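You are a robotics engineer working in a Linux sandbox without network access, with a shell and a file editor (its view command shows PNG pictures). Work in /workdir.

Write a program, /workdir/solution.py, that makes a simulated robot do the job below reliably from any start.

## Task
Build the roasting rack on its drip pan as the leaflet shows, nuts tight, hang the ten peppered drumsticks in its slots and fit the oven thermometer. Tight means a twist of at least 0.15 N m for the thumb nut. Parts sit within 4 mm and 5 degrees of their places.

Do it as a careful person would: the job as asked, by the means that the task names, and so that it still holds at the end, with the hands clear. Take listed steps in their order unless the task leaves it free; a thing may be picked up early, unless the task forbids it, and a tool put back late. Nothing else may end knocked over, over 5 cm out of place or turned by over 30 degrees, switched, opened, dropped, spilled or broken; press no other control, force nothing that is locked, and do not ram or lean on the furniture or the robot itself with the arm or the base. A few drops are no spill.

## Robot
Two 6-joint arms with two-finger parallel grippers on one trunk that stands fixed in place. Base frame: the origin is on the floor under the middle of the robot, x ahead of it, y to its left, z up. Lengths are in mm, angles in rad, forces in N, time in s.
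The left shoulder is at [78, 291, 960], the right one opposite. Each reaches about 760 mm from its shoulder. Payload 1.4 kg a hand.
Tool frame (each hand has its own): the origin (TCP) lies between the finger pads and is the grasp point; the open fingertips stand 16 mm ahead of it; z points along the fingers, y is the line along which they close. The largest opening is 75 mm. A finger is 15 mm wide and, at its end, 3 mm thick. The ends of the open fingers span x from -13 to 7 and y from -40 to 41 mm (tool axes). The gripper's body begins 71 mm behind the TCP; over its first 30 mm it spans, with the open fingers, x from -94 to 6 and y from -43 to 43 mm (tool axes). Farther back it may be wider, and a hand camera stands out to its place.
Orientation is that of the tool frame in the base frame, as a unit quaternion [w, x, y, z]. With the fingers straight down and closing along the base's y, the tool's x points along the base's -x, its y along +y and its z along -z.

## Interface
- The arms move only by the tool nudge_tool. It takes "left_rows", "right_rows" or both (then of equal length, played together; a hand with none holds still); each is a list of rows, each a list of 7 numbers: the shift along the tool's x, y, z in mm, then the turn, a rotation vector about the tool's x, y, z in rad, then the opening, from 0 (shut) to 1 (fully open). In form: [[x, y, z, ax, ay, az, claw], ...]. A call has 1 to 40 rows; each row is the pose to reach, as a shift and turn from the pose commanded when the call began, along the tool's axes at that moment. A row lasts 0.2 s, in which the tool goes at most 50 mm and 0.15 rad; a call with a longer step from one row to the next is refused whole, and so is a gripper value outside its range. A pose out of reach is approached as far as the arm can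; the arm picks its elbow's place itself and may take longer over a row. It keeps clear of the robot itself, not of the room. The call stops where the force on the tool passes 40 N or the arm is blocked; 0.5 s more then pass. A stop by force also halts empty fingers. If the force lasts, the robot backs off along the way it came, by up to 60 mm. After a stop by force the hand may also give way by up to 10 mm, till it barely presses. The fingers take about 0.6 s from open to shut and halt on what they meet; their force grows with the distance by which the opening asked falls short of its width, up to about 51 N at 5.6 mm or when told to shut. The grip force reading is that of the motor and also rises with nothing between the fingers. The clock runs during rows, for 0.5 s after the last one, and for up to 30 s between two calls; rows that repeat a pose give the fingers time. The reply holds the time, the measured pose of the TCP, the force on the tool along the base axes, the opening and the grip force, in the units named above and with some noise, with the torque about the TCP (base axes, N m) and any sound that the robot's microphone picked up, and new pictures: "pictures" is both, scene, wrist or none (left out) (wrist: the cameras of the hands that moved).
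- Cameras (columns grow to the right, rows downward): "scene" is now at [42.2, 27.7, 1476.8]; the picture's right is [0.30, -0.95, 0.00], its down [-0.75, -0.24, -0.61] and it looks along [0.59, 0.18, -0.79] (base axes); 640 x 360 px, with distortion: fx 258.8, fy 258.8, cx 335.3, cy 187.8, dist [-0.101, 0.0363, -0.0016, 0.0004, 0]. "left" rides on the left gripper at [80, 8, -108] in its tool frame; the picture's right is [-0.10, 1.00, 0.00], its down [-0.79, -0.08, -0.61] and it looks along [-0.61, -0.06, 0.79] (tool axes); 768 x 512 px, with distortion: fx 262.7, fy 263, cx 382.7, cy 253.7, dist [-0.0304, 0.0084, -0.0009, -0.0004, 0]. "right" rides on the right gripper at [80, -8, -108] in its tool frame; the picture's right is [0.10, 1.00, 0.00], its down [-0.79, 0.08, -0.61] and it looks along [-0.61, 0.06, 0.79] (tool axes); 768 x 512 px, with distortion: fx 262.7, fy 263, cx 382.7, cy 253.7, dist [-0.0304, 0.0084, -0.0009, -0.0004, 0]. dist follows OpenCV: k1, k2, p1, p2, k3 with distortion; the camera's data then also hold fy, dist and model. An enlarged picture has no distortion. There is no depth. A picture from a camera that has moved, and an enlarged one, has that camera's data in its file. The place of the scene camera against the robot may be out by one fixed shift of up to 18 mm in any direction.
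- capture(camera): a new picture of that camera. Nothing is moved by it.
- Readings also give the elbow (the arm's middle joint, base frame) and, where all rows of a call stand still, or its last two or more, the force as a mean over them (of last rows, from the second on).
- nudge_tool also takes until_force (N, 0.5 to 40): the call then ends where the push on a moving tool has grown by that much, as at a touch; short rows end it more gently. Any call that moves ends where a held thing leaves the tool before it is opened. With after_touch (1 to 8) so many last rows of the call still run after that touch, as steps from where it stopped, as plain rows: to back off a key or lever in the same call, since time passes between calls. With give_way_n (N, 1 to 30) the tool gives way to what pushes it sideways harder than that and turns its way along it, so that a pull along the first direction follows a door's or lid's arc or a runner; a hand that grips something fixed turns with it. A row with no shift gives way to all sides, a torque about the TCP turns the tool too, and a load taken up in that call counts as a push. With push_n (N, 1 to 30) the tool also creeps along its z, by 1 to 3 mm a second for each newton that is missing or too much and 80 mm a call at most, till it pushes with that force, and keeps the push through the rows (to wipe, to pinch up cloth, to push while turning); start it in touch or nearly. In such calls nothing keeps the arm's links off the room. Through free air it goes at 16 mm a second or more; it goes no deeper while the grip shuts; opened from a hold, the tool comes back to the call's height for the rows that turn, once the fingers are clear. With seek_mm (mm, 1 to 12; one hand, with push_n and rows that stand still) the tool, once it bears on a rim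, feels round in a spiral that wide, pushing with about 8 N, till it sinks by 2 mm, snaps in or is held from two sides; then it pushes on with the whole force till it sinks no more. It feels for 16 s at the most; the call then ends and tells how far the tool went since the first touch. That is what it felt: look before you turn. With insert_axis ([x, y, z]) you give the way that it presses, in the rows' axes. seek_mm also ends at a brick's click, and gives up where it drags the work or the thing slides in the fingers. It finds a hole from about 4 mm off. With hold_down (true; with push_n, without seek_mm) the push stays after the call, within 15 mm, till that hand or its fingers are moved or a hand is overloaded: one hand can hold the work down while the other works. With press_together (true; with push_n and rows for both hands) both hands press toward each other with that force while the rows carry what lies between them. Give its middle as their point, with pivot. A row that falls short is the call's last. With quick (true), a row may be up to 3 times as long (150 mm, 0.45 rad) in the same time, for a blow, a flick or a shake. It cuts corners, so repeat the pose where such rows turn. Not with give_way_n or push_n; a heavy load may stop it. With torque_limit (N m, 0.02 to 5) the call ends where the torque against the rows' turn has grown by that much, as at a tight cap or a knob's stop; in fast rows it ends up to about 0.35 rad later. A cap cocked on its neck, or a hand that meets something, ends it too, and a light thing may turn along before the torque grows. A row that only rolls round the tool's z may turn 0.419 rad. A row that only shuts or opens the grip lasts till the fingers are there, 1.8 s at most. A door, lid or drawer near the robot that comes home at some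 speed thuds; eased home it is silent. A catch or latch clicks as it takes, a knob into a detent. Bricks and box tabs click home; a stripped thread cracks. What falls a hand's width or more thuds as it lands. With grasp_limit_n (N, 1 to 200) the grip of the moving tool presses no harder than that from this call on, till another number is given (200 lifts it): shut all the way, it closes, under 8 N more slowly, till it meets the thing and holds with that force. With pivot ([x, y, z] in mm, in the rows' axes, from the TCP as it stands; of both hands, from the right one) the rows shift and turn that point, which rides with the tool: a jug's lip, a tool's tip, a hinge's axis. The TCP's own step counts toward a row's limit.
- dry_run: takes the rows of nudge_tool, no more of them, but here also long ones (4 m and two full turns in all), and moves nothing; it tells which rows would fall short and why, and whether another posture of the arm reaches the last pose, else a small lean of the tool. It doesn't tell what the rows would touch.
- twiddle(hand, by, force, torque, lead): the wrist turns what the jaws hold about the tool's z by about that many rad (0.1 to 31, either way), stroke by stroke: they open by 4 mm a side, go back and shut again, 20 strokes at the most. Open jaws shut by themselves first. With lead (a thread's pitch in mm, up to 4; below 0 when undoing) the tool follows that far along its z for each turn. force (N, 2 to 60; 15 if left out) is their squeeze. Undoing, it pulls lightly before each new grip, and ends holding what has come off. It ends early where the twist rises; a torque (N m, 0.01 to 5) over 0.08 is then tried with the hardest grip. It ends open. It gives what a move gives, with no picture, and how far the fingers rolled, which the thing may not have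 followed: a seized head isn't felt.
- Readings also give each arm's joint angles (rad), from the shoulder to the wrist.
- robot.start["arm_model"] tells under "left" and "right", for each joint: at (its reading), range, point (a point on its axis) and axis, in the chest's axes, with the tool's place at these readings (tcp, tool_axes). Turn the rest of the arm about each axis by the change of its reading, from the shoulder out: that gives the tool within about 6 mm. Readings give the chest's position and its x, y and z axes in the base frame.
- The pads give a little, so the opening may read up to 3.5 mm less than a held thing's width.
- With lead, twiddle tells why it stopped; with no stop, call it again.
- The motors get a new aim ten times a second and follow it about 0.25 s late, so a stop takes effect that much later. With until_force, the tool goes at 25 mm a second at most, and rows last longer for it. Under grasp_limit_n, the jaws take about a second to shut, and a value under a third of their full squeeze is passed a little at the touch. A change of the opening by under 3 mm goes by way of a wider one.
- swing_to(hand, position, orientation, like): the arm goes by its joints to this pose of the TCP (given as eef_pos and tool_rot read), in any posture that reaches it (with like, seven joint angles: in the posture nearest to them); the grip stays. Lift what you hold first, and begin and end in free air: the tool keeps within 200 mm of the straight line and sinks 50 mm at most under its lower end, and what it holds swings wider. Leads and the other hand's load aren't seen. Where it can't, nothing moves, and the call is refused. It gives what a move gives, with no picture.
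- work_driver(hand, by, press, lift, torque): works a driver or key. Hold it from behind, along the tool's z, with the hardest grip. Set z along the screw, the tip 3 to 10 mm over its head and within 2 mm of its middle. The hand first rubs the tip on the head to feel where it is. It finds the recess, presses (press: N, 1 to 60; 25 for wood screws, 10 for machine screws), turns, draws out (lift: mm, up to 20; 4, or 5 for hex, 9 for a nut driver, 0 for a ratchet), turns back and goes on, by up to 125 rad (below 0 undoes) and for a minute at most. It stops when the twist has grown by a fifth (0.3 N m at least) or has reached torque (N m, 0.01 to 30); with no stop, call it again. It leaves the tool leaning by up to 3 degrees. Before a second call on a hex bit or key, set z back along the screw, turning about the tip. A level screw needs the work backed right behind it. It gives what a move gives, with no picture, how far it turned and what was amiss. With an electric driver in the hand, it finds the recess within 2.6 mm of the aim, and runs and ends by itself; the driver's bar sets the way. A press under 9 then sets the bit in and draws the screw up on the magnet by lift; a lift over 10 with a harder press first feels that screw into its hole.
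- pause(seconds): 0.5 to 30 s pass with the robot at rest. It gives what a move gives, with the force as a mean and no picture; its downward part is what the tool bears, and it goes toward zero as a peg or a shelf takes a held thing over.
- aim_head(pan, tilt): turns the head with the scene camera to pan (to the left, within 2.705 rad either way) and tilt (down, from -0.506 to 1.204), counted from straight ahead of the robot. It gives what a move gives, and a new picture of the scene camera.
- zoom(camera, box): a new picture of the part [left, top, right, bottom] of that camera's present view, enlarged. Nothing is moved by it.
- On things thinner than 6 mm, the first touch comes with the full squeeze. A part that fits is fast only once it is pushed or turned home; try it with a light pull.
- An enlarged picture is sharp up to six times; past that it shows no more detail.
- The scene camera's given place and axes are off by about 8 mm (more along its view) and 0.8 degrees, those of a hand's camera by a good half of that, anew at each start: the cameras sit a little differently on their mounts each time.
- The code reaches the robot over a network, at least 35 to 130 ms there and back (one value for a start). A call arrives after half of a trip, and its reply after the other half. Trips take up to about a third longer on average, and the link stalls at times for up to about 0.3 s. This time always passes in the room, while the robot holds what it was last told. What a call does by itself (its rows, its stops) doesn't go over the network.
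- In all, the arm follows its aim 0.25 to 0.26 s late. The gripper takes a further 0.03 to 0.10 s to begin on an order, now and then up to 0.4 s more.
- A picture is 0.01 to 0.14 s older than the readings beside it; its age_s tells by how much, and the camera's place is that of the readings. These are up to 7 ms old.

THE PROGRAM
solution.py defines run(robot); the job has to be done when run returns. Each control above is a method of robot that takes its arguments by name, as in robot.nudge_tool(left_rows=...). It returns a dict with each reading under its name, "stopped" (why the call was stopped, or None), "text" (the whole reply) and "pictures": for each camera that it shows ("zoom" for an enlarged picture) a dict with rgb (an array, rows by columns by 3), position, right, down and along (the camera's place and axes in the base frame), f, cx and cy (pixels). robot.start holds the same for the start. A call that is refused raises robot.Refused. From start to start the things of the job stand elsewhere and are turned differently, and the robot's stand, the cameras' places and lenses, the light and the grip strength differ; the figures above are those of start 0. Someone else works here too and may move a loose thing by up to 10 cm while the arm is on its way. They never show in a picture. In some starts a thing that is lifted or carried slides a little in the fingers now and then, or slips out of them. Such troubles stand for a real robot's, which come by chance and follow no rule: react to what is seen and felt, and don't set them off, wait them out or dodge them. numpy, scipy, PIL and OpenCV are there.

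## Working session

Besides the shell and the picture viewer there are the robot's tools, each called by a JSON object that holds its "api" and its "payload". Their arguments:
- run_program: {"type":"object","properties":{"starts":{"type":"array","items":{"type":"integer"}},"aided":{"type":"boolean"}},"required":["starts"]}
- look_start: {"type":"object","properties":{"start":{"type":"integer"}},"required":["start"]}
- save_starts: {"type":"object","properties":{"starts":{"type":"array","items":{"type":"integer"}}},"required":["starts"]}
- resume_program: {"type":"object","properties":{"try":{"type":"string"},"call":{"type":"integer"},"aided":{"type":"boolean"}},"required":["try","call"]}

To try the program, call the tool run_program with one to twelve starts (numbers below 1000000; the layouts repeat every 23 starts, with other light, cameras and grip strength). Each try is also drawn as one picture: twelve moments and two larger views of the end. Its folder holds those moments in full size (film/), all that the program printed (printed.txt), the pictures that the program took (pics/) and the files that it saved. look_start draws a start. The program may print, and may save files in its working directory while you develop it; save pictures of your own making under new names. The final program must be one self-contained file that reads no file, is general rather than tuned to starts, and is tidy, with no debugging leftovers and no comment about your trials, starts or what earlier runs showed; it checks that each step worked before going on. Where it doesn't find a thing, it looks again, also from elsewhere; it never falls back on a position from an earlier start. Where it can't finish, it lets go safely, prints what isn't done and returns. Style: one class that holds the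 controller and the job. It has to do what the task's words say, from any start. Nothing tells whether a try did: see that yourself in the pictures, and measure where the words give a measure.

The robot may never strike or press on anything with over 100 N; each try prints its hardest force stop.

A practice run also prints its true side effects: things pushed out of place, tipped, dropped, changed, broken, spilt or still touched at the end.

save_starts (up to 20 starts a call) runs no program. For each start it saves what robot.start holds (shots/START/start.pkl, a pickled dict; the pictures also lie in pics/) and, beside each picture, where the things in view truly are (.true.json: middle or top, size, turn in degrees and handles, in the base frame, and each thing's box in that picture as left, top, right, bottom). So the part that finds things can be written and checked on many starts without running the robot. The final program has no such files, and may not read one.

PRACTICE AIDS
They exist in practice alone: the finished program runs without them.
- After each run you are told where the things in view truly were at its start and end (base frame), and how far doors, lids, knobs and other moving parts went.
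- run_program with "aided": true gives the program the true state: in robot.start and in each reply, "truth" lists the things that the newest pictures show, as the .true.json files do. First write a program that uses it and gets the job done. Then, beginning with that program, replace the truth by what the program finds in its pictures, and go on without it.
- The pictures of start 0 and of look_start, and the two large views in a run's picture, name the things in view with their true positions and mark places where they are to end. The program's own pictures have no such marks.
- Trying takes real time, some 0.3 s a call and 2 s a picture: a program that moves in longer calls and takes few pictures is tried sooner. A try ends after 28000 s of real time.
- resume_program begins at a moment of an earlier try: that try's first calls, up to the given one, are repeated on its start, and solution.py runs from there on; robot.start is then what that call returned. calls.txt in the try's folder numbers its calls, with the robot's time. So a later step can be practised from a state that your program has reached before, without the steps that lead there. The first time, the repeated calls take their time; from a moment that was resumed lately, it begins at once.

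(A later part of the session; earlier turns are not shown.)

View /tmp/a.png

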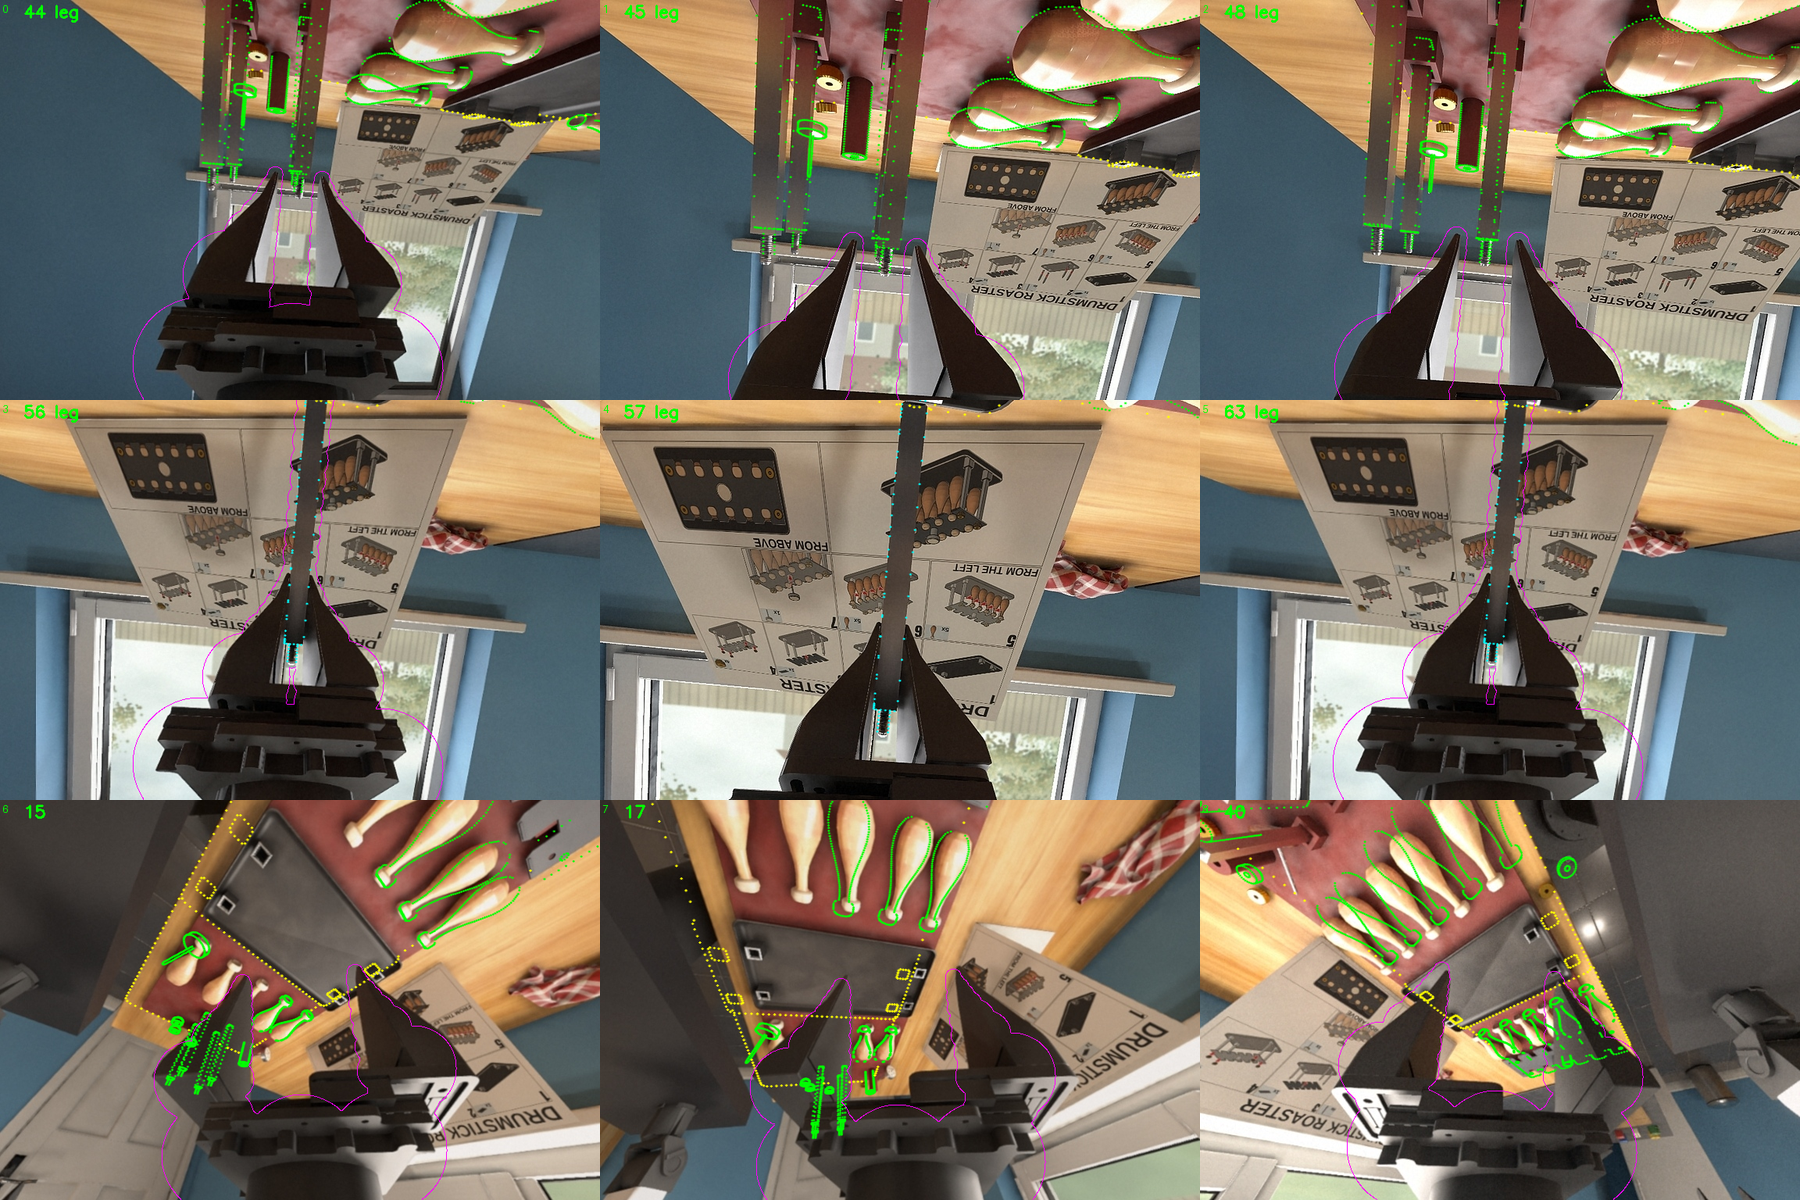

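```bash
cd /workdir; ls; ls src dev runs; wc -l src/*.py dev/*.py
```

```text
dev
pics
runs
shots
solution.py
src
start0
dev:
ba.py
ctl.py
dbg.py
e1.py
e2.py
e3.py
kin.py
lib.py
load.py
loc0.py
logv.py
mk.py
mk.sh
mock.py
mont.py
t1.py
t10.py
t11.py
t12.py
t13.py
t14.py
t2.py
t20.py
t21.py
t22.py
t23.py
t24.py
t25.py
t3.py
t4.py
t5.py
t6.py
t7.py
t8.py
t9.py
vis0.py
x1.py
x2.py
x3.py

runs:
002_start1
003_start0
004_start0
005_start0
005_start1
006_start0
006_start1
006_start2
006_start3
007_start1
007_start10
007_start16
007_start18
007_start5
007_start7
008_start1
009_start1
010_start1
010_start10
010_start12
010_start3
010_start4
010_start5
010_start6
010_start7
010_start9

src:
a_geo.py
b_vis.py
c_parts.py
d_arm.py
e_look.py
f_find.py
g_handle.py
h_job.py
   229 src/a_geo.py
   207 src/b_vis.py
   219 src/c_parts.py
   254 src/d_arm.py
   186 src/e_look.py
    93 src/f_find.py
   156 src/g_handle.py
    71 src/h_job.py
    44 dev/ba.py
    66 dev/ctl.py
    94 dev/dbg.py
    17 dev/e1.py
    26 dev/e2.py
    45 dev/e3.py
    28 dev/kin.py
    49 dev/lib.py
    44 dev/load.py
    63 dev/loc0.py
     5 dev/logv.py
     8 dev/mk.py
    65 dev/mock.py
    13 dev/mont.py
    26 dev/t1.py
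    21 dev/t10.py
    21 dev/t11.py
    14 dev/t12.py
    22 dev/t13.py
    25 dev/t14.py
    19 dev/t2.py
    20 dev/t20.py
    16 dev/t21.py
    11 dev/t22.py
    27 dev/t23.py
    17 dev/t24.py
    12 dev/t25.py
    14 dev/t3.py
    13 dev/t4.py
    22 dev/t5.py
    25 dev/t6.py
    18 dev/t7.py
    31 dev/t8.py
     7 dev/t9.py
    97 dev/vis0.py
    51 dev/x1.py
    18 dev/x2.py
    66 dev/x3.py
  2595 total
```

```bash
cd /workdir/src; cat a_geo.py b_vis.py
```

```text
"""Builds the drumstick roaster: legs, plate, thumb nuts, drumsticks and thermometer.

All places are kept in the site frame: its origin lies on the floor under the middle of the drip
pan, x runs along the pan away from the robot and z points up. Lengths are in mm, angles in rad.
Every hand picture is matched to the edges of the kit, which keeps a model of each arm's errors
up to date; moves are planned through that model against boxes that stand for the things around.
"""
from types import SimpleNamespace as Record

import cv2
import numpy as np
from scipy.sparse.csgraph import dijkstra
from scipy.spatial.transform import Rotation

DEG = np.pi / 180
UP = np.array([0., 0., 1.])
HANDS = ("left", "right")

# The arm: six joints, mirrored so that both arms share one set of equations.
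MIRROR = {"left": -1, "right": 1}
SHOULDER = {"left": np.array([60., 300., 960.]), "right": np.array([60., -300., 960.])}
JOINT_AXES = (2, 1, 1, 1, 0, 2)
JOINT_OFFSETS = np.array([[0, 0, 0], [20, 0, 0], [0, 0, 264], [-60, 0, 245], [0, 0, 74], [0, 0, 0.]])
TOOL_OFFSET = np.array([44, 0, 166.3])
FOREARM, FOREARM_BEND = np.hypot(60, 245), np.arctan2(60, 245)
JOINT_LOW = np.array([-2.583, -1.535, FOREARM_BEND + 0.2, -1.535, -1.535, -2.059])
JOINT_HIGH = np.array([2.583, 2.059, 3.054, 1.535, 1.535, 2.059])
LINK_MASSES = ((1, 1.47, (0, 0, 132)), (2, 0.98, (-30, 0, 122)), (3, 0.47, (0, 0, 37)),
               (4, 0.4, (0, 0, 20)), (5, 0.5, (5, 0, 85)))
FULL_OPENING, JAW_ROOM = 75.0, 16.0

# The arm's errors, as (usual value, spread). Per joint, in degrees: offset, sag per N m, slack
# that gravity takes up, slack behind the motor, and a part that changes from pose to pose.
# Then the shift of the shoulder, and the shift and turn of the camera on its mount.
ERROR_PRIOR = np.hstack([
    np.array([[0, -0.7, 0.7, 0.7, 0, 0], [1.0, 0.8, 0.8, 2.5, 1.5, 2.5]]) * DEG,
    np.array([[0, 0.07, -0.05, 0.5, 1, 0], [0, 0.02, 0.15, 0.3, 1.5, 0]]) * DEG,
    np.array([[0, 0, 0, 0.12, 0.15, 0.6], [0, 0, 0, 0.1, 0.25, 0.5]]) * DEG,
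    np.array([[-0.14, -0.07, -0.03, -0.03, -0.1, -0.07], [0.04, 0.04, 0.03, 0.03, 0.04, 0.04]]) * DEG,
    np.array([[0, 0, 0, 0, 0, 0], [0.07, 0.06, 0.08, 0.12, 0.15, 0.2]]) * DEG,
    [[0, 0, 0], [14, 12, 7]],
    [[0, 0, 0], [4, 4, 4]],
    np.array([[0, 0, 0], [0.5, 0.5, 0.5]]) * DEG])
PASSING, SHOULDER_SHIFT, MOUNT = slice(24, 30), slice(30, 33), slice(33, 39)

# Postures for measuring them: degrees aside from the pan, reach, height, and the lean, roll and tilt of the hand.
VIEWPOINTS = np.array([[0, 330, 1010, 5, 0, 0], [25, 380, 990, 12, 55, 0], [-5, 330, 990, 5, -50, 0],
                       [15, 470, 985, 40, 10, 0], [30, 330, 980, 0, 20, 25], [0, 400, 985, 20, -10, -20]])
HEAD = np.array([20., 0, 1480])

# The kit.
TABLE_TOP, MAT_TOP, PAN_FLOOR, PAN_RIM, SOCKET_TOP = 740.0, 749.8, 754.0, 768.8, 779.1
MAT_HALF, PAN_HALF, PLATE_HALF = (170, 440), (166.5, 92.5), (158, 70)
CORNERS = np.array([[143., 45], [143, -45], [-143, 45], [-143, -45]])
LEG_HALF, LEG_LENGTH, STUD_LENGTH = 6.0, 150.0, 16.0
PLATE_THICKNESS, BOSS_RADIUS, BOSS_HEIGHT = 3.0, 12.0, 27.0
PLATE_TOP = PAN_FLOOR + LEG_LENGTH + PLATE_THICKNESS
SLOTS = np.array([108., 54, 0, -54, -108])


def frame(origin=(0, 0, 0), axes=np.eye(3)):
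    """Pose matrices from origins and axes, of which either may be a stack."""
    origin, axes = np.asarray(origin, float), np.asarray(axes, float)
    pose = np.zeros(np.broadcast_shapes(origin.shape[:-1], axes.shape[:-2]) + (4, 4))
    pose[..., :3, :3], pose[..., :3, 3], pose[..., 3, 3] = axes, origin, 1
    return pose


def inverse(pose):
    return np.linalg.inv(pose)


def placed(pose, points):
    return np.asarray(points, float) @ np.swapaxes(pose[..., :3, :3], -1, -2) + pose[..., None, :3, 3]


def turn(vector):
    vector = np.array(vector, float)
    return Rotation.from_rotvec(vector.reshape(-1, 3)).as_matrix().reshape(vector.shape + (3,))


def turn_of(axes):
    return Rotation.from_matrix(axes).as_rotvec()


def spin(axis, angle):
    """Turns about the x, y or z axis."""
    i, j = (axis + 1) % 3, (axis + 2) % 3
    axes = np.zeros(np.shape(angle) + (3, 3))
    axes[..., axis, axis] = 1
    axes[..., i, i] = axes[..., j, j] = np.cos(angle)
    axes[..., j, i], axes[..., i, j] = np.sin(angle), -np.sin(angle)
    return axes


def shifted(pose, shift):
    return frame(pose[..., :3, 3] + shift, pose[..., :3, :3])


def nudged(pose, change):
    """The pose shifted, and turned about its own origin, along the outer axes."""
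    return frame(pose[:3, 3] + change[:3], turn(change[3:6]) @ pose[:3, :3])


def difference(goal, pose):
    return np.r_[goal[:3, 3] - pose[:3, 3], turn_of(goal[:3, :3] @ pose[:3, :3].T)]


def between(start, goal, count):
    change = difference(goal, start)
    return np.array([nudged(start, change * k / count) for k in range(1, count + 1)])


def pointing(heading, lean):
    """Tool axes with level jaws: the fingers point down, leant forward along the heading."""
    return spin(2, heading) @ spin(1, np.pi - np.asarray(lean))


def grid(*values):
    return [column.ravel() for column in np.meshgrid(*values, indexing="ij")]


def link_frames(joints):
    """The frames of the six links and the tool, from the shoulder."""
    frames, pose = [], np.eye(4)
    for k in range(6):
        pose = pose @ frame(JOINT_OFFSETS[k], spin(JOINT_AXES[k], joints[..., k]))
        frames.append(pose)
    return frames + [pose @ frame(TOOL_OFFSET)]


def joints_for(tool):
    """The joint angles for tool poses given from the shoulder; NaN where out of reach."""
    wrist = tool[..., :3, 3] - tool[..., :3, :3] @ TOOL_OFFSET
    swing = np.arctan2(wrist[..., 1], wrist[..., 0])
    axes = spin(2, -swing) @ tool[..., :3, :3]
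    pitch = (np.arctan2(axes[..., 0, 2], axes[..., 2, 2]) + np.pi / 4) % (2 * np.pi) - np.pi / 4
    out = np.hypot(wrist[..., 0], wrist[..., 1]) - 20 - 74 * np.sin(pitch)
    height = wrist[..., 2] - 74 * np.cos(pitch)
    cosine = (out ** 2 + height ** 2 - 264 ** 2 - FOREARM ** 2) / (2 * 264 * FOREARM)
    bend = np.arccos(np.where(np.abs(cosine) <= 1, cosine, np.nan))
    upper = np.arctan2(out, height) - np.arctan2(FOREARM * np.sin(bend), 264 + FOREARM * cosine)
    elbow = bend + FOREARM_BEND
    return np.stack([swing, upper, elbow, pitch - upper - elbow, -np.arcsin(np.clip(axes[..., 1, 2], -1, 1)),
                     np.arctan2(axes[..., 1, 0], axes[..., 1, 1])], -1)


def joint_margin(joints):
    return np.nan_to_num(np.minimum(joints - JOINT_LOW, JOINT_HIGH - joints).min(-1), nan=-1)


def gravity_torques(joints, load):
    frames = link_frames(joints)
    torques = np.zeros(joints.shape)
    for link, mass, centre in LINK_MASSES + ((6, load, (0, 0, 0)),):
        centre = placed(frames[link], [centre])[..., 0, :]
        for k in range(min(link, 5) + 1):
            moment = np.cross(centre - frames[k][..., :3, 3], -9.81e-3 * mass * UP)
            torques[..., k] += (moment * frames[k][..., :3, JOINT_AXES[k]]).sum(-1)
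    return torques


def friction_play(torques):
    """How far each joint trails its command while it moves."""
    return np.array([3, 4.5, 6, 8, 8, 7]) * 1e-3 + np.abs(torques) * np.array([0, 0.9, 0.9, 1.5, 0, 0]) * 1e-3


def balls_along(start, end, radius, count):
    return np.c_[np.linspace(start, end, count), np.full(count, radius)]


def gripper_balls(hand, opening):
    """Balls (x, y, z, radius) that fill the hand, in the tool frame."""
    balls = []
    for z, thickness, back, count in ((14, 3.4, -5, 3), (8, 4, -10, 3), (2, 5, -16, 4), (-5, 7, -22, 4),
                                      (-13, 9, -29, 4), (-22, 13, -37, 4), (-33, 18, -50, 4), (-52, 32, -92, 4)):
        radius = thickness / 2
        for y in (-opening / 2 - radius, opening / 2 + radius):
            balls.append(balls_along((6 - radius, y, z), (back + radius, y, z), radius, count))
    balls += [balls_along((-80, y, -84), (-8, y, -84), 17, 4) for y in (-30, 0, 30)]
    balls += [balls_along((-44, 0, -112), (-44, 0, -166), 32, 3), balls_along((-4, 0, -120), (64, 0, -120), 9, 6),
              [[85, -8 * MIRROR[hand], -116, 17]]]
    return np.vstack(balls)


ARM_BALLS = ((2, balls_along((-55, 0, 30), (-60, 0, 245), 42, 5)),
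             (3, np.array([[0, 0, 37, 38], [-58, 0, 74, 40], [-20, 0, 74, 36]])))


def box(pose, half, radius=0.0):
    """An obstacle: a box of these half sizes, swollen by a radius."""
    return inverse(pose), np.array(half, float), radius


def block(low, high):
    low, high = np.array(low, float), np.array(high, float)
    return box(frame((low + high) / 2), (high - low) / 2)


def rod(pose, start, end, radius):
    """An obstacle along the z axis of a pose."""
    return box(pose @ frame((0, 0, (start + end) / 2)), (0, 0, abs(end - start) / 2), radius)


def distances(points, boxes):
    """From each point to the nearest box."""
    nearest = np.full(points.shape[:-1], 1e3)
    flat = points.reshape(-1, 3).astype(np.float32)
    for into, half, radius in boxes:
        excess = np.abs(flat @ into[:3, :3].T.astype(np.float32) + into[:3, 3].astype(np.float32)) - half.astype(np.float32)
        outside = np.maximum(excess, 0)
        inside = np.minimum(np.maximum(np.maximum(excess[:, 0], excess[:, 1]), excess[:, 2]), 0)
        gap = np.sqrt(np.einsum("ij,ij->i", outside, outside)) + inside - radius
        nearest = np.minimum(nearest, gap.reshape(nearest.shape))
    return nearest


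def in_sight(eye, points, boxes):
    """Which points no box hides from the eye."""
    seen = np.ones(len(points), bool)
    for into, half, radius in boxes:
        start = placed(into, [eye])
        span = placed(into, points) - start + 1e-9
        reach = half + radius
        first, second = (-reach - start) / span, (reach - start) / span
        enter, leave = np.minimum(first, second).max(1), np.maximum(first, second).min(1)
        seen &= ~((enter < leave) & (leave > 0) & (enter < 1 - 4 / np.linalg.norm(span, axis=1)))
    return seen


# Edges are arrays of rows (x, y, z, and the edge's direction there).

def line_edges(start, end, count):
    start, end = np.array(start, float), np.array(end, float)
    along = (np.arange(count)[:, None] + 0.5) / count
    return np.hstack([start + (end - start) * along, np.tile((end - start) / np.linalg.norm(end - start), (count, 1))])


def polygon_edges(corners, z, step):
    corners = np.c_[corners, np.full(len(corners), z)]
    return np.vstack([line_edges(a, b, max(1, round(np.linalg.norm(b - a) / step)))
                      for a, b in zip(corners, np.roll(corners, -1, 0))])


def arc_edges(centre, radius, angles):
    outward = np.c_[np.cos(angles), np.sin(angles), np.zeros(len(angles))]
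    return np.hstack([centre + radius * outward, np.cross(UP, outward)])


def ring_edges(centre, radius, count):
    return arc_edges(centre, radius, np.arange(count) * 2 * np.pi / count)


def rectangle_edges(centre, half, step, rounding=0):
    """The anticlockwise outline of a level rectangle."""
    edges = []
    for k in range(4):
        a, b = half if k % 2 == 0 else half[::-1]
        side = [line_edges((a, rounding - b, 0), (a, b - rounding, 0), max(2, round(2 * (b - rounding) / step)))]
        if rounding:
            side.append(arc_edges((a - rounding, b - rounding, 0), rounding, np.array([15, 45, 75]) * DEG))
        edges.append(edges_at(frame(centre, spin(2, k * np.pi / 2)), np.vstack(side)))
    return np.vstack(edges)


def edges_at(pose, edges):
    return np.concatenate([placed(pose, edges[:, :3]), edges[:, 3:] @ np.swapaxes(pose[..., :3, :3], -1, -2)], -1)


def faces(eye, edges):
    """For an anticlockwise level outline: where the wall under it faces the eye."""
    return ((eye - edges[:, :3]) * np.cross(edges[:, 3:], UP)).sum(1) > 0


def plate_outline(step):
    """The plate's top face, with its middle at the origin."""
    side = [(-158, -70)]
    for x in SLOTS[::-1]:
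        side += [(x - 13.5, -70), (x - 9, -62), (x - 9, -34), (x + 9, -34), (x + 9, -62), (x + 13.5, -70)]
    side = np.array(side + [(158, -70)])
    return polygon_edges(np.vstack([side, -side]), 0, step)


def camera_pose(picture):
    axes = np.array([picture["right"], picture["down"], picture["along"]], float).T
    return frame(picture["position"], Rotation.from_matrix(axes).as_matrix())


def make_view(picture, pose):
    """An undistorted picture with its camera."""
    image, focal = np.ascontiguousarray(picture["rgb"]), picture["f"]
    centre = np.array([picture["cx"], picture["cy"]], float)
    if picture.get("dist") is not None:
        ideal = np.array([[focal, 0, centre[0]], [0, focal, centre[1]], [0, 0, 1]])
        lens = ideal.copy()
        lens[1, 1] = picture.get("fy", focal)
        image = cv2.undistort(image, lens, np.array(picture["dist"], float), None, ideal)
    return Record(image=image, soft=cv2.GaussianBlur(image.astype(np.float32), (0, 0), 0.8), focal=focal,
                  centre=centre, pose=pose, scale=max(1, focal / 263) ** 0.7, mask=None)


def project(view, points):
    local = (points - view.pose[:3, 3]) @ view.pose[:3, :3]
    return view.centre + view.focal * local[..., :2] / np.maximum(local[..., 2:], 1e-3)


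def rays(view, pixels):
    flat = (np.asarray(pixels, float) - view.centre) / view.focal
    return np.concatenate([flat, np.ones(flat.shape[:-1] + (1,))], -1) @ view.pose[:3, :3].T


def on_level(view, pixels, z):
    """Where the rays of these pixels meet the height z."""
    ray = rays(view, pixels)
    return view.pose[:3, 3] + ray * (z - view.pose[2, 3]) / ray[..., 2:]


def sample(image, pixels):
    flat = np.clip(pixels, -9, 9999).reshape(-1, 2).astype(np.float32)
    rows = np.resize(flat, (len(flat) // 1000 + 1, 1000, 2))
    values = cv2.remap(image, rows, None, cv2.INTER_LINEAR, borderMode=cv2.BORDER_REPLICATE)
    return values.reshape((-1,) + image.shape[2:])[:len(flat)].reshape(pixels.shape[:-1] + image.shape[2:])


def in_view(view, pixels, border=3):
    height, width = view.image.shape[:2]
    inside = ((pixels > border) & (pixels < np.array([width, height]) - 1 - border)).all(-1)
    return inside if view.mask is None else inside & (sample(view.mask, pixels) == 0)


def project_edges(view, edges):
    """The pixels of edges, and unit normals that point to their right as seen in the picture."""
    pixels = project(view, edges[..., :3])
    along = project(view, edges[..., :3] + 0.3 * edges[..., 3:]) - pixels
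    along /= np.linalg.norm(along, axis=-1, keepdims=True) + 1e-9
    return pixels, np.stack([-along[..., 1], along[..., 0]], -1)


def thinned(view, edges):
    """The edges in view, without those that crowd together in the picture."""
    pixels = project(view, edges[:, :3])
    first = np.unique(pixels // 5, axis=0, return_index=True)[1]
    return edges[first[in_view(Record(image=view.image, mask=None), pixels[first], -40)]]


def match_edges(view, edges, reach):
    """For each edge, the strongest step in colour within reach of it."""
    reach = np.ceil(reach * view.scale)
    pixels, normals = project_edges(view, edges)
    seen = in_view(view, pixels, reach + 2)
    offsets = np.arange(-reach - 1, reach + 1.01, 0.5)
    across = pixels[:, None] + offsets[:, None] * normals[:, None]
    profile = sum(sample(view.soft, across + k * normals[:, None, ::-1] * [1, -1]) for k in (-1.5, 0, 1.5)) / 3
    steps, offsets = np.linalg.norm(profile[:, 2:] - profile[:, :-2], axis=2), offsets[1:-1]
    best = np.clip(np.argmax(steps * np.exp(-0.5 * (offsets / reach) ** 2), 1), 1, len(offsets) - 2)
    before, peak, after = (steps[np.arange(len(best)), best + k] for k in (-1, 0, 1))
    offset = offsets[best] + 0.5 * np.clip(0.5 * (before - after) / np.minimum(before - 2 * peak + after, -1e-6), -1, 1)
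    return pixels + normals * offset[:, None], normals, seen, seen & (peak > 4) & (np.abs(offset) < reach - 0.5)


def fit_edges(views, shape, spread, reaches=(6, 3, 2), start=None):
    """Finds the parameters at which shape(parameters, view) lies on the edges in the views.

    The spread is that of the parameters about zero, as deviations or as a covariance."""
    spread = np.asarray(spread, float)
    covariance = spread if spread.ndim == 2 else np.diag(spread ** 2)
    prior, probes = np.linalg.inv(covariance), np.diag(np.sqrt(np.diag(covariance)) * 1e-3)
    values = np.zeros(len(prior)) if start is None else np.array(start, float)
    for reach in reaches:
        matches = [match_edges(view, shape(values, view), reach) for view in views]

        def misses(at):
            return np.concatenate([((project(view, shape(at, view)[:, :3]) - pixels) * normals).sum(1)[found] / view.scale
                                   for view, (pixels, normals, _, found) in zip(views, matches)])

        miss = misses(values)
        slopes = np.array([(misses(values + probe) - miss) / probe.sum() for probe in probes]).T
        step = np.zeros(len(values))
        for width in np.geomspace(reach / 2, max(0.3, reach / 6), 6):
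            weights = 1 / (1 + ((miss + slopes @ step) / width) ** 2) / (0.1 + len(miss) / 200)
            information = slopes.T @ (slopes * weights[:, None])
            step = -np.linalg.solve(information + prior, slopes.T @ (weights * miss) + prior @ values)
        values = values + step
    hits = int((np.abs(miss + slopes @ step) < 0.7).sum())
    return Record(values=values, covariance=np.linalg.inv(information + prior), hits=hits,
                  share=hits / max(1, sum(match[2].sum() for match in matches)))


def redness(view):
    colour = view.soft + 6
    return (colour[..., 0] - colour[..., 1]) / (colour[..., 0] + colour[..., 1])


def red_border_scores(view, edges, blur):
    """For stacks of edges: how well each stack has the red mat to its left and none to its right."""
    red = cv2.GaussianBlur(np.clip(redness(view), 0.05, 0.28), (0, 0), blur)
    slope = np.dstack(np.gradient(red)[::-1]) * blur
    scores = []
    for part in np.array_split(edges, len(edges) // 2000 + 1):
        pixels, normals = project_edges(view, part)
        scores.append((np.clip(-(sample(slope, pixels) * normals).sum(-1), -0.015, 0.036) * in_view(view, pixels)).sum(-1))
    return np.concatenate(scores)


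def finger_edges(opening):
    """The outline of both fingers as the hand's camera sees it, in the tool frame."""
    edges = np.vstack([line_edges((6.3, 2.3, 15), (7, 7.4, -14.4), 10)[:-1], line_edges((7, 7.4, -14.4), (8.2, 23.5, -54.7), 12)[1:-3],
                       line_edges((7, 0.25, 14.8), (-5.6, -0.3, 16.2), 4), line_edges((-5.6, -0.3, 16.2), (-41, 1.2, -25), 14)[1:],
                       [[6.1, 1.8, 15.4, 0, 1, 0]]]) + [0, opening / 2, 0, 0, 0, 0]
    return np.vstack([edges, edges * [1, -1, 1, 1, -1, 1]])


def edge_field(view, blur, floor=8):
    """Where the picture has steps in colour, and their direction as a doubled angle."""
    down, across = np.gradient(view.soft, axis=(0, 1))
    strength = (down ** 2 + across ** 2).sum(2) + floor ** 2
    field = np.dstack([(across ** 2 - down ** 2).sum(2) / strength, 2 * (across * down).sum(2) / strength])
    return cv2.GaussianBlur(field, (0, 0), blur)


def edge_scores(view, field, edges):
    """For stacks of edges: how much of each stack lies along steps in colour."""
    scores = []
    for part in np.array_split(edges, len(edges) // 2000 + 1):
        pixels, normals = project_edges(view, part)
        doubled = np.stack([normals[..., 0] ** 2 - normals[..., 1] ** 2, 2 * normals[..., 0] * normals[..., 1]], -1)
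        scores.append(((sample(field, pixels) * doubled).sum(-1) * in_view(view, pixels)).mean(-1))
    return np.concatenate(scores)


def cover(mask, view, centres, radii):
    """Marks what these balls hide."""
    depths = (centres - view.pose[:3, 3]) @ view.pose[:3, 2]
    for pixel, radius in zip(project(view, centres[depths > 0]), (view.focal * radii / np.maximum(depths, 30))[depths > 0]):
        cv2.circle(mask, tuple(int(v) for v in np.clip(pixel, -5000, 5000)), int(radius), 255, -1)
    return mask
```

```bash
cd /workdir/src; cat c_parts.py
```

```text
# The parts. Each has its z axis along its length, pointing up once it is fitted.

def leg_edges(eye, step):
    corners = np.array([[1, 1], [-1, 1], [-1, -1], [1, -1]]) * LEG_HALF
    edges = [line_edges((*corner, 0), (*corner, LEG_LENGTH), int(30 / step) + 2) for corner in corners
             if ((eye[:2] - corner) * corner > 0).any()]
    for z, shows in ((0, eye[2] < 0), (LEG_LENGTH, eye[2] > LEG_LENGTH)):
        end = rectangle_edges((0, 0, z), (LEG_HALF, LEG_HALF), step)
        edges.append(end[faces(eye, end) | shows])
    stud = turned_edges(((LEG_LENGTH + 2, 2.9), (LEG_LENGTH + STUD_LENGTH - 1, 2.9)), eye, step, ())
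    return np.vstack(edges + [stud])


def turned_edges(profile, eye, step, rings):
    """What shows from the eye of a turned shape: the outline of its (height, radius) profile, and these rings."""
    heights, radii = np.array(profile, float).T
    edges = [np.zeros((0, 6))] + [ring_edges((0, 0, z), radius, int(6 * radius / step) + 4) for z, radius in rings]
    for (low, inner), (high, outer) in zip(profile, profile[1:]):
        cosine = (inner + (eye[2] - low) * (outer - inner) / max(high - low, 1e-3)) / max(np.hypot(*eye[:2]), 1e-3)
        if high - low > 1 and abs(cosine) < 1:
            for angle in np.arctan2(eye[1], eye[0]) + np.array([-1, 1]) * np.arccos(cosine):
                outward = np.array([np.cos(angle), np.sin(angle), 0])
                edges.append(line_edges(inner * outward + low * UP, outer * outward + high * UP, int((high - low) / step) + 1))
    edges = np.vstack(edges)
    sight = eye - edges[:, :3]
    passed = edges[:, None, :3] + (sight / np.linalg.norm(sight, axis=1)[:, None])[:, None] * np.geomspace(1.5, 110, 22)[:, None]
    width = np.interp(passed[..., 2], heights, radii, left=0, right=0)
    hidden = (np.hypot(passed[..., 0], passed[..., 1]) < width - 0.3) & (passed[..., 2] < heights[-1] - 0.1)
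    return edges[~hidden.any(1)]


def turned(profile, rings, flatness=1.0):
    """The outline function of a turned shape, which may be flattened along its x axis."""
    sizes = np.array([flatness, 1, 1])
    return lambda eye, step: turned_edges(profile, eye / sizes, step, rings) * np.tile(sizes, 2)


def plate_edges(eye, step):
    outline = plate_outline(3 * step)
    boss = turned_edges(((0, BOSS_RADIUS), (BOSS_HEIGHT, BOSS_RADIUS)), eye, step, ((BOSS_HEIGHT, BOSS_RADIUS),))
    return np.vstack([outline[~faces(eye, outline)], boss] + [ring_edges((*corner, 0), 4, 10) for corner in CORNERS])


def golden(colour):
    return colour[..., 2] < 0.42 * colour[..., 1]


def grey(colour):
    return (colour[..., 1] > 0.85 * colour[..., 0]) & (colour[..., 2] > 0.85 * colour[..., 1])


def pale(colour):
    bright = colour[..., 1] > 0.7 * np.percentile(colour[..., 1], 99)
    return bright & (colour[..., 1] > 0.75 * colour[..., 0]) & (colour[..., 2] > 0.76 * colour[..., 1])


def red(colour):
    return (colour[..., 1] < 0.75 * colour[..., 0]) & (colour[..., 2] > 0.8 * colour[..., 1])


def holds_on(solids, grips, spins=(0,)):
    """Ways to hold a part, as tool poses in its frame, in runs of leans from 0 to 350 degrees.

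    A grip is: which solid, the height on the axis, the width there, how far ahead of the TCP it lies, and a cost."""
    rows, about, lean = grid(np.arange(len(grips)), np.array(spins) * DEG, np.arange(0, 360, 10) * DEG)
    solid, height, width, depth, cost = np.array(grips, float)[rows].T
    tools = frame(height[:, None] * UP, pointing(about, lean)) @ frame(-depth[:, None] * UP)
    for k, tool in enumerate(tools):
        balls = gripper_balls("left", width[k] + 3)
        others = [box(frame((0, 0, z)), half, radius) for j, (z, half, radius) in enumerate(solids) if j != solid[k]]
        own = [box(frame((0, 0, z)), half, radius) for z, half, radius in solids]
        centres = placed(tool, balls[:, :3])
        gaps = np.where(balls[:, 2] < -60, distances(centres, own) - 4, distances(centres, others)) - balls[:, 3]
        cost[k] += np.inf if gaps.min() < 2 else 0
    return Record(tools=tools, heights=height, widths=width, costs=cost)


def kind_of(name, solids, grips=((0, 0, 0, 0, 0),), spins=(0,), **traits):
    return Record(name=name, solids=solids, holds=holds_on(solids, grips, spins), **traits)


# outline: its edges as seen from a place. solids: swollen boxes (height of the middle, half sizes, swelling).
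# tint: a colour that shows within reach of the height 'middle' on its axis. rests: the tilts, in degrees, at
# which it can lie, with the height of that middle and the headings that look different. alike: into how many
# like sectors a turn about its axis falls.
LEG = kind_of("leg", outline=leg_edges, solids=((75, (6, 6, 75), 0.5), (156, (0, 0, 7), 2)), tint=grey, middle=148, reach=6, tinted=0.2, busy=5,
              rests=((0, 148, range(0, 90, 15)), (90, 6, range(0, 360, 5))), alike=4, weight=0.15,
              grips=((0, 115, 12, 6, 0), (0, 100, 12, 11, 0.5)))
PLATE = kind_of("plate", outline=plate_edges, solids=((-1.5, (156, 68, 0), 2), (12, (0, 0, 4), 12)), tint=grey, middle=0, reach=60, tinted=0.75, busy=8,
                rests=((0, 14, range(0, 180, 3)),), alike=2, weight=0.5, grips=((1, 13, 24, 6, 0),), spins=range(0, 180, 15))
NUT = kind_of("nut", outline=turned(((0, 7), (5, 7), (5, 11.7), (15, 11.7)), ((0, 3.2), (0, 7), (5, 11.7), (15, 11.7), (15, 3.2))),
              solids=((7.5, (4, 4, 0), 8),), tint=golden, middle=10, reach=10, tinted=0.06, busy=8,
              rests=((0, 10, [0]), (180, 5, [0]), (90, 12, range(0, 360, 20))), alike=24, weight=0.03,
              grips=((0, 10, 24, 9, 0), (0, 10, 24, 11.5, 0.6), (0, 10, 24, 14, 1.5)))
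DRUMSTICK = kind_of("drumstick",
                    outline=turned(((-114, 8), (-110, 15), (-100, 21), (-88, 23), (-76, 22), (-62, 18), (-48, 13.5), (-34, 9.5), (-20, 7),
                                    (-8, 6.5), (-1, 7), (0, 11), (3, 14), (13, 14), (16, 11)), ((16, 11),), 0.85),
                    solids=((8, (4, 4, 0), 9), (-20, (0, 0, 16), 7), (-55, (0, 0, 5), 15), (-86, (0, 0, 5), 22)),
                    tint=pale, middle=-80, reach=12, tinted=0.5, busy=16, rests=((93, 18.5, range(0, 360, 6)),), alike=2, weight=0.1,
                    grips=((0, 8, 28, 8, 0),))
THERMOMETER = kind_of("thermometer", outline=turned(((0, 0.5), (4, 2), (66, 2), (68, 22), (80, 22)), ((68, 22), (80, 22))),
                      solids=((33, (0, 0, 31), 2.5), (73, (13, 13, 0), 7)), tint=grey, middle=73, reach=22, tinted=0.05, busy=14,
                      rests=((180, 7, [0]), (90, 22, range(0, 360, 8)), (72, 23, range(0, 360, 8)), (63, 28, range(0, 360, 8)),
                             (160, 13, range(0, 360, 30))), alike=24, weight=0.04,
                      grips=((1, 74, 44, 6, 0), (1, 74, 44, 12, 0.8), (0, 45, 4, 9, 0.5), (0, 20, 4, 9, 1)))
POST = kind_of("post", outline=turned(((0, 12), (70, 12)), ((70, 12), (70, 3.5))), solids=((32, (3, 3, 28), 10),),
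               tint=red, middle=68, reach=8, tinted=0.3, busy=8, rests=((0, 68, [0]),))
RESTING_SPREAD = np.array([4, 4, 1.5, 0.04, 0.04, 0.1])


def part_boxes(kind, pose):
    return [box(pose @ frame((0, 0, z)), half, radius) for z, half, radius in kind.solids]


def part_balls(kind, pose):
    balls = []
    for z, half, radius in kind.solids:
        slim = max(half[:2]) < 8
        spans = [np.zeros(1) if slim and axis < 2 else np.linspace(-size, size, int(np.ceil(size / (6 if slim else 14))) + 1)
                 for axis, size in enumerate(half)]
        centres = placed(pose, np.array(grid(*spans)).T + z * UP)
        balls.append(np.c_[centres, np.full(len(centres), radius + slim * 1.2 * half[0])])
    return np.vstack(balls)


def middle_of(kind, poses):
    return poses[..., :3, 3] + kind.middle * poses[..., :3, 2]


def posed(kind, middles, axes):
    return frame(middles - kind.middle * axes[..., 2], axes)


def moved_about_middle(kind, pose, change):
    return posed(kind, middle_of(kind, pose) + change[..., :3], turn(change[..., 3:]) @ pose[..., :3, :3])


def pose_scores(view, field, kind, poses, step=5):
    """How well the part, at each of these poses, explains edges in the view."""
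    eyes = ((view.pose[:3, 3] - poses[:, :3, 3])[:, None] @ poses[:, :3, :3])[:, 0]
    sectors = np.round(5 * eyes / np.linalg.norm(eyes, axis=1)[:, None]) @ [1, 16, 256]
    scores = np.zeros(len(poses))
    for sector in np.unique(sectors):
        group = sectors == sector
        scores[group] = edge_scores(view, field, edges_at(poses[group], kind.outline(eyes[group].mean(0), step)))
    return scores


def fit_part(views, kind, pose, spread, boxes=(), reaches=(5, 3, 2)):
    """Fits a part's pose, of which the spread is given about its middle, to its edges in the views."""
    outlines = {}
    for view in views:
        edges = kind.outline(placed(inverse(pose), [view.pose[:3, 3]])[0], 2.5)
        outlines[id(view)] = edges[in_sight(view.pose[:3, 3], placed(pose, edges[:, :3]), boxes)]
    fit = fit_edges(views, lambda change, view: edges_at(moved_about_middle(kind, pose, change), outlines[id(view)]), spread, reaches)
    fit.pose = moved_about_middle(kind, pose, fit.values)
    return fit


def apart(kind, poses, scores, gap, most):
    """The best poses, no two of which are alike."""
    ends = np.hstack([middle_of(kind, poses), 30 * poses[:, :3, 2]])
    chosen, scores = [], scores.copy()
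    while len(chosen) < most and scores.max(initial=-1) > 0:
        chosen.append(np.argmax(scores))
        scores[np.linalg.norm(ends - ends[chosen[-1]], axis=1) < gap] = -1
    return poses[chosen]


def search(view, kind, spots, rests, random, most):
    """Parts that rest in these ways at any of these spots on the ground, as fits, the best first."""
    scale = view.focal / np.median(np.linalg.norm(spots - view.pose[:3, 3], axis=1))
    field, shown = edge_field(view, max(1, 0.9 * scale)), view.mask == 0
    tinted = cv2.GaussianBlur((kind.tint(view.soft + 4) & shown).astype(np.float32), (0, 0), kind.reach * scale / 2)
    busy = cv2.GaussianBlur(np.linalg.norm(field, axis=2) * shown, (0, 0), kind.busy * scale)
    likely = ((tinted > kind.tinted) & (busy > 0.03 + 0.5 / kind.busy)).astype(np.uint8)
    poses = []
    for tilt, height, headings in rests:
        pixels = project(view, spots + height * UP)
        middles = spots[(sample(likely, pixels) > 0) & in_view(view, pixels)] + height * UP
        poses += [posed(kind, middles, spin(2, heading * DEG) @ spin(1, tilt * DEG)) for heading in headings]
    poses = np.concatenate(poses)
    if not len(poses):
        return []
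    poses = apart(kind, poses, pose_scores(view, edge_field(view, 2 * scale), kind, poses, 9), 14, 6 * most + 24)
    for size in (1, 0.5):
        tried = moved_about_middle(kind, poses[:, None], size * random.normal(size=(len(poses), 40, 6)) * [2, 2, 0, 0, 0, 0.05])
        scores = pose_scores(view, field, kind, tried.reshape(-1, 4, 4)).reshape(-1, 40)
        poses = tried[np.arange(len(poses)), scores.argmax(1)]
    fits = [fit_part([view], kind, pose, RESTING_SPREAD, (), (3, 2, 2)) for pose in apart(kind, poses, scores.max(1), 10, 2 * most + 6)]
    for fit in fits:
        fit.score = pose_scores(view, field, kind, fit.pose[None], 2.5)[0]
    return sorted(fits, key=lambda fit: -fit.score)


def refit(view, kind, pose, spread, boxes, random):
    """Fits a part that should be near a pose, also if it is some way off."""
    fit = fit_part([view], kind, pose, spread, boxes)
    if fit.share < 0.8:
        changes = np.zeros((1, 6))
        for size, blur in ((2, 3), (0.8, 2), (0.4, 1.2)):
            changes = changes[random.integers(len(changes), size=800)] + size * random.multivariate_normal(np.zeros(6), spread, 800)
            scores = pose_scores(view, edge_field(view, blur * view.scale), kind, moved_about_middle(kind, pose, changes))
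            changes = changes[np.argsort(-scores)[:20]]
        second = fit_part([view], kind, moved_about_middle(kind, pose, changes[0]), 4 * spread, boxes, (4, 3, 2))
        fit = second if second.share > fit.share + 0.08 else fit
    return fit


def finger_boxes(opening):
    """The fingers, in the tool frame."""
    return [block((back, side * (opening / 2 + 1) - (side < 0) * thick, low), (7, side * (opening / 2 + 1) + (side > 0) * thick, high))
            for side in (-1, 1) for low, high, back, thick in ((0, 15, -12, 3), (-15, 0, -25, 6), (-40, -15, -45, 12))]


COUNTS = {"leg": 4, "plate": 1, "nut": 4, "drumstick": 10, "thermometer": 1, "post": 1}
UNSEEN = ("ground", "pan", "leaflet", "robot", "unexplored")
FIXTURES = UNSEEN + ("holders", "sockets")
```

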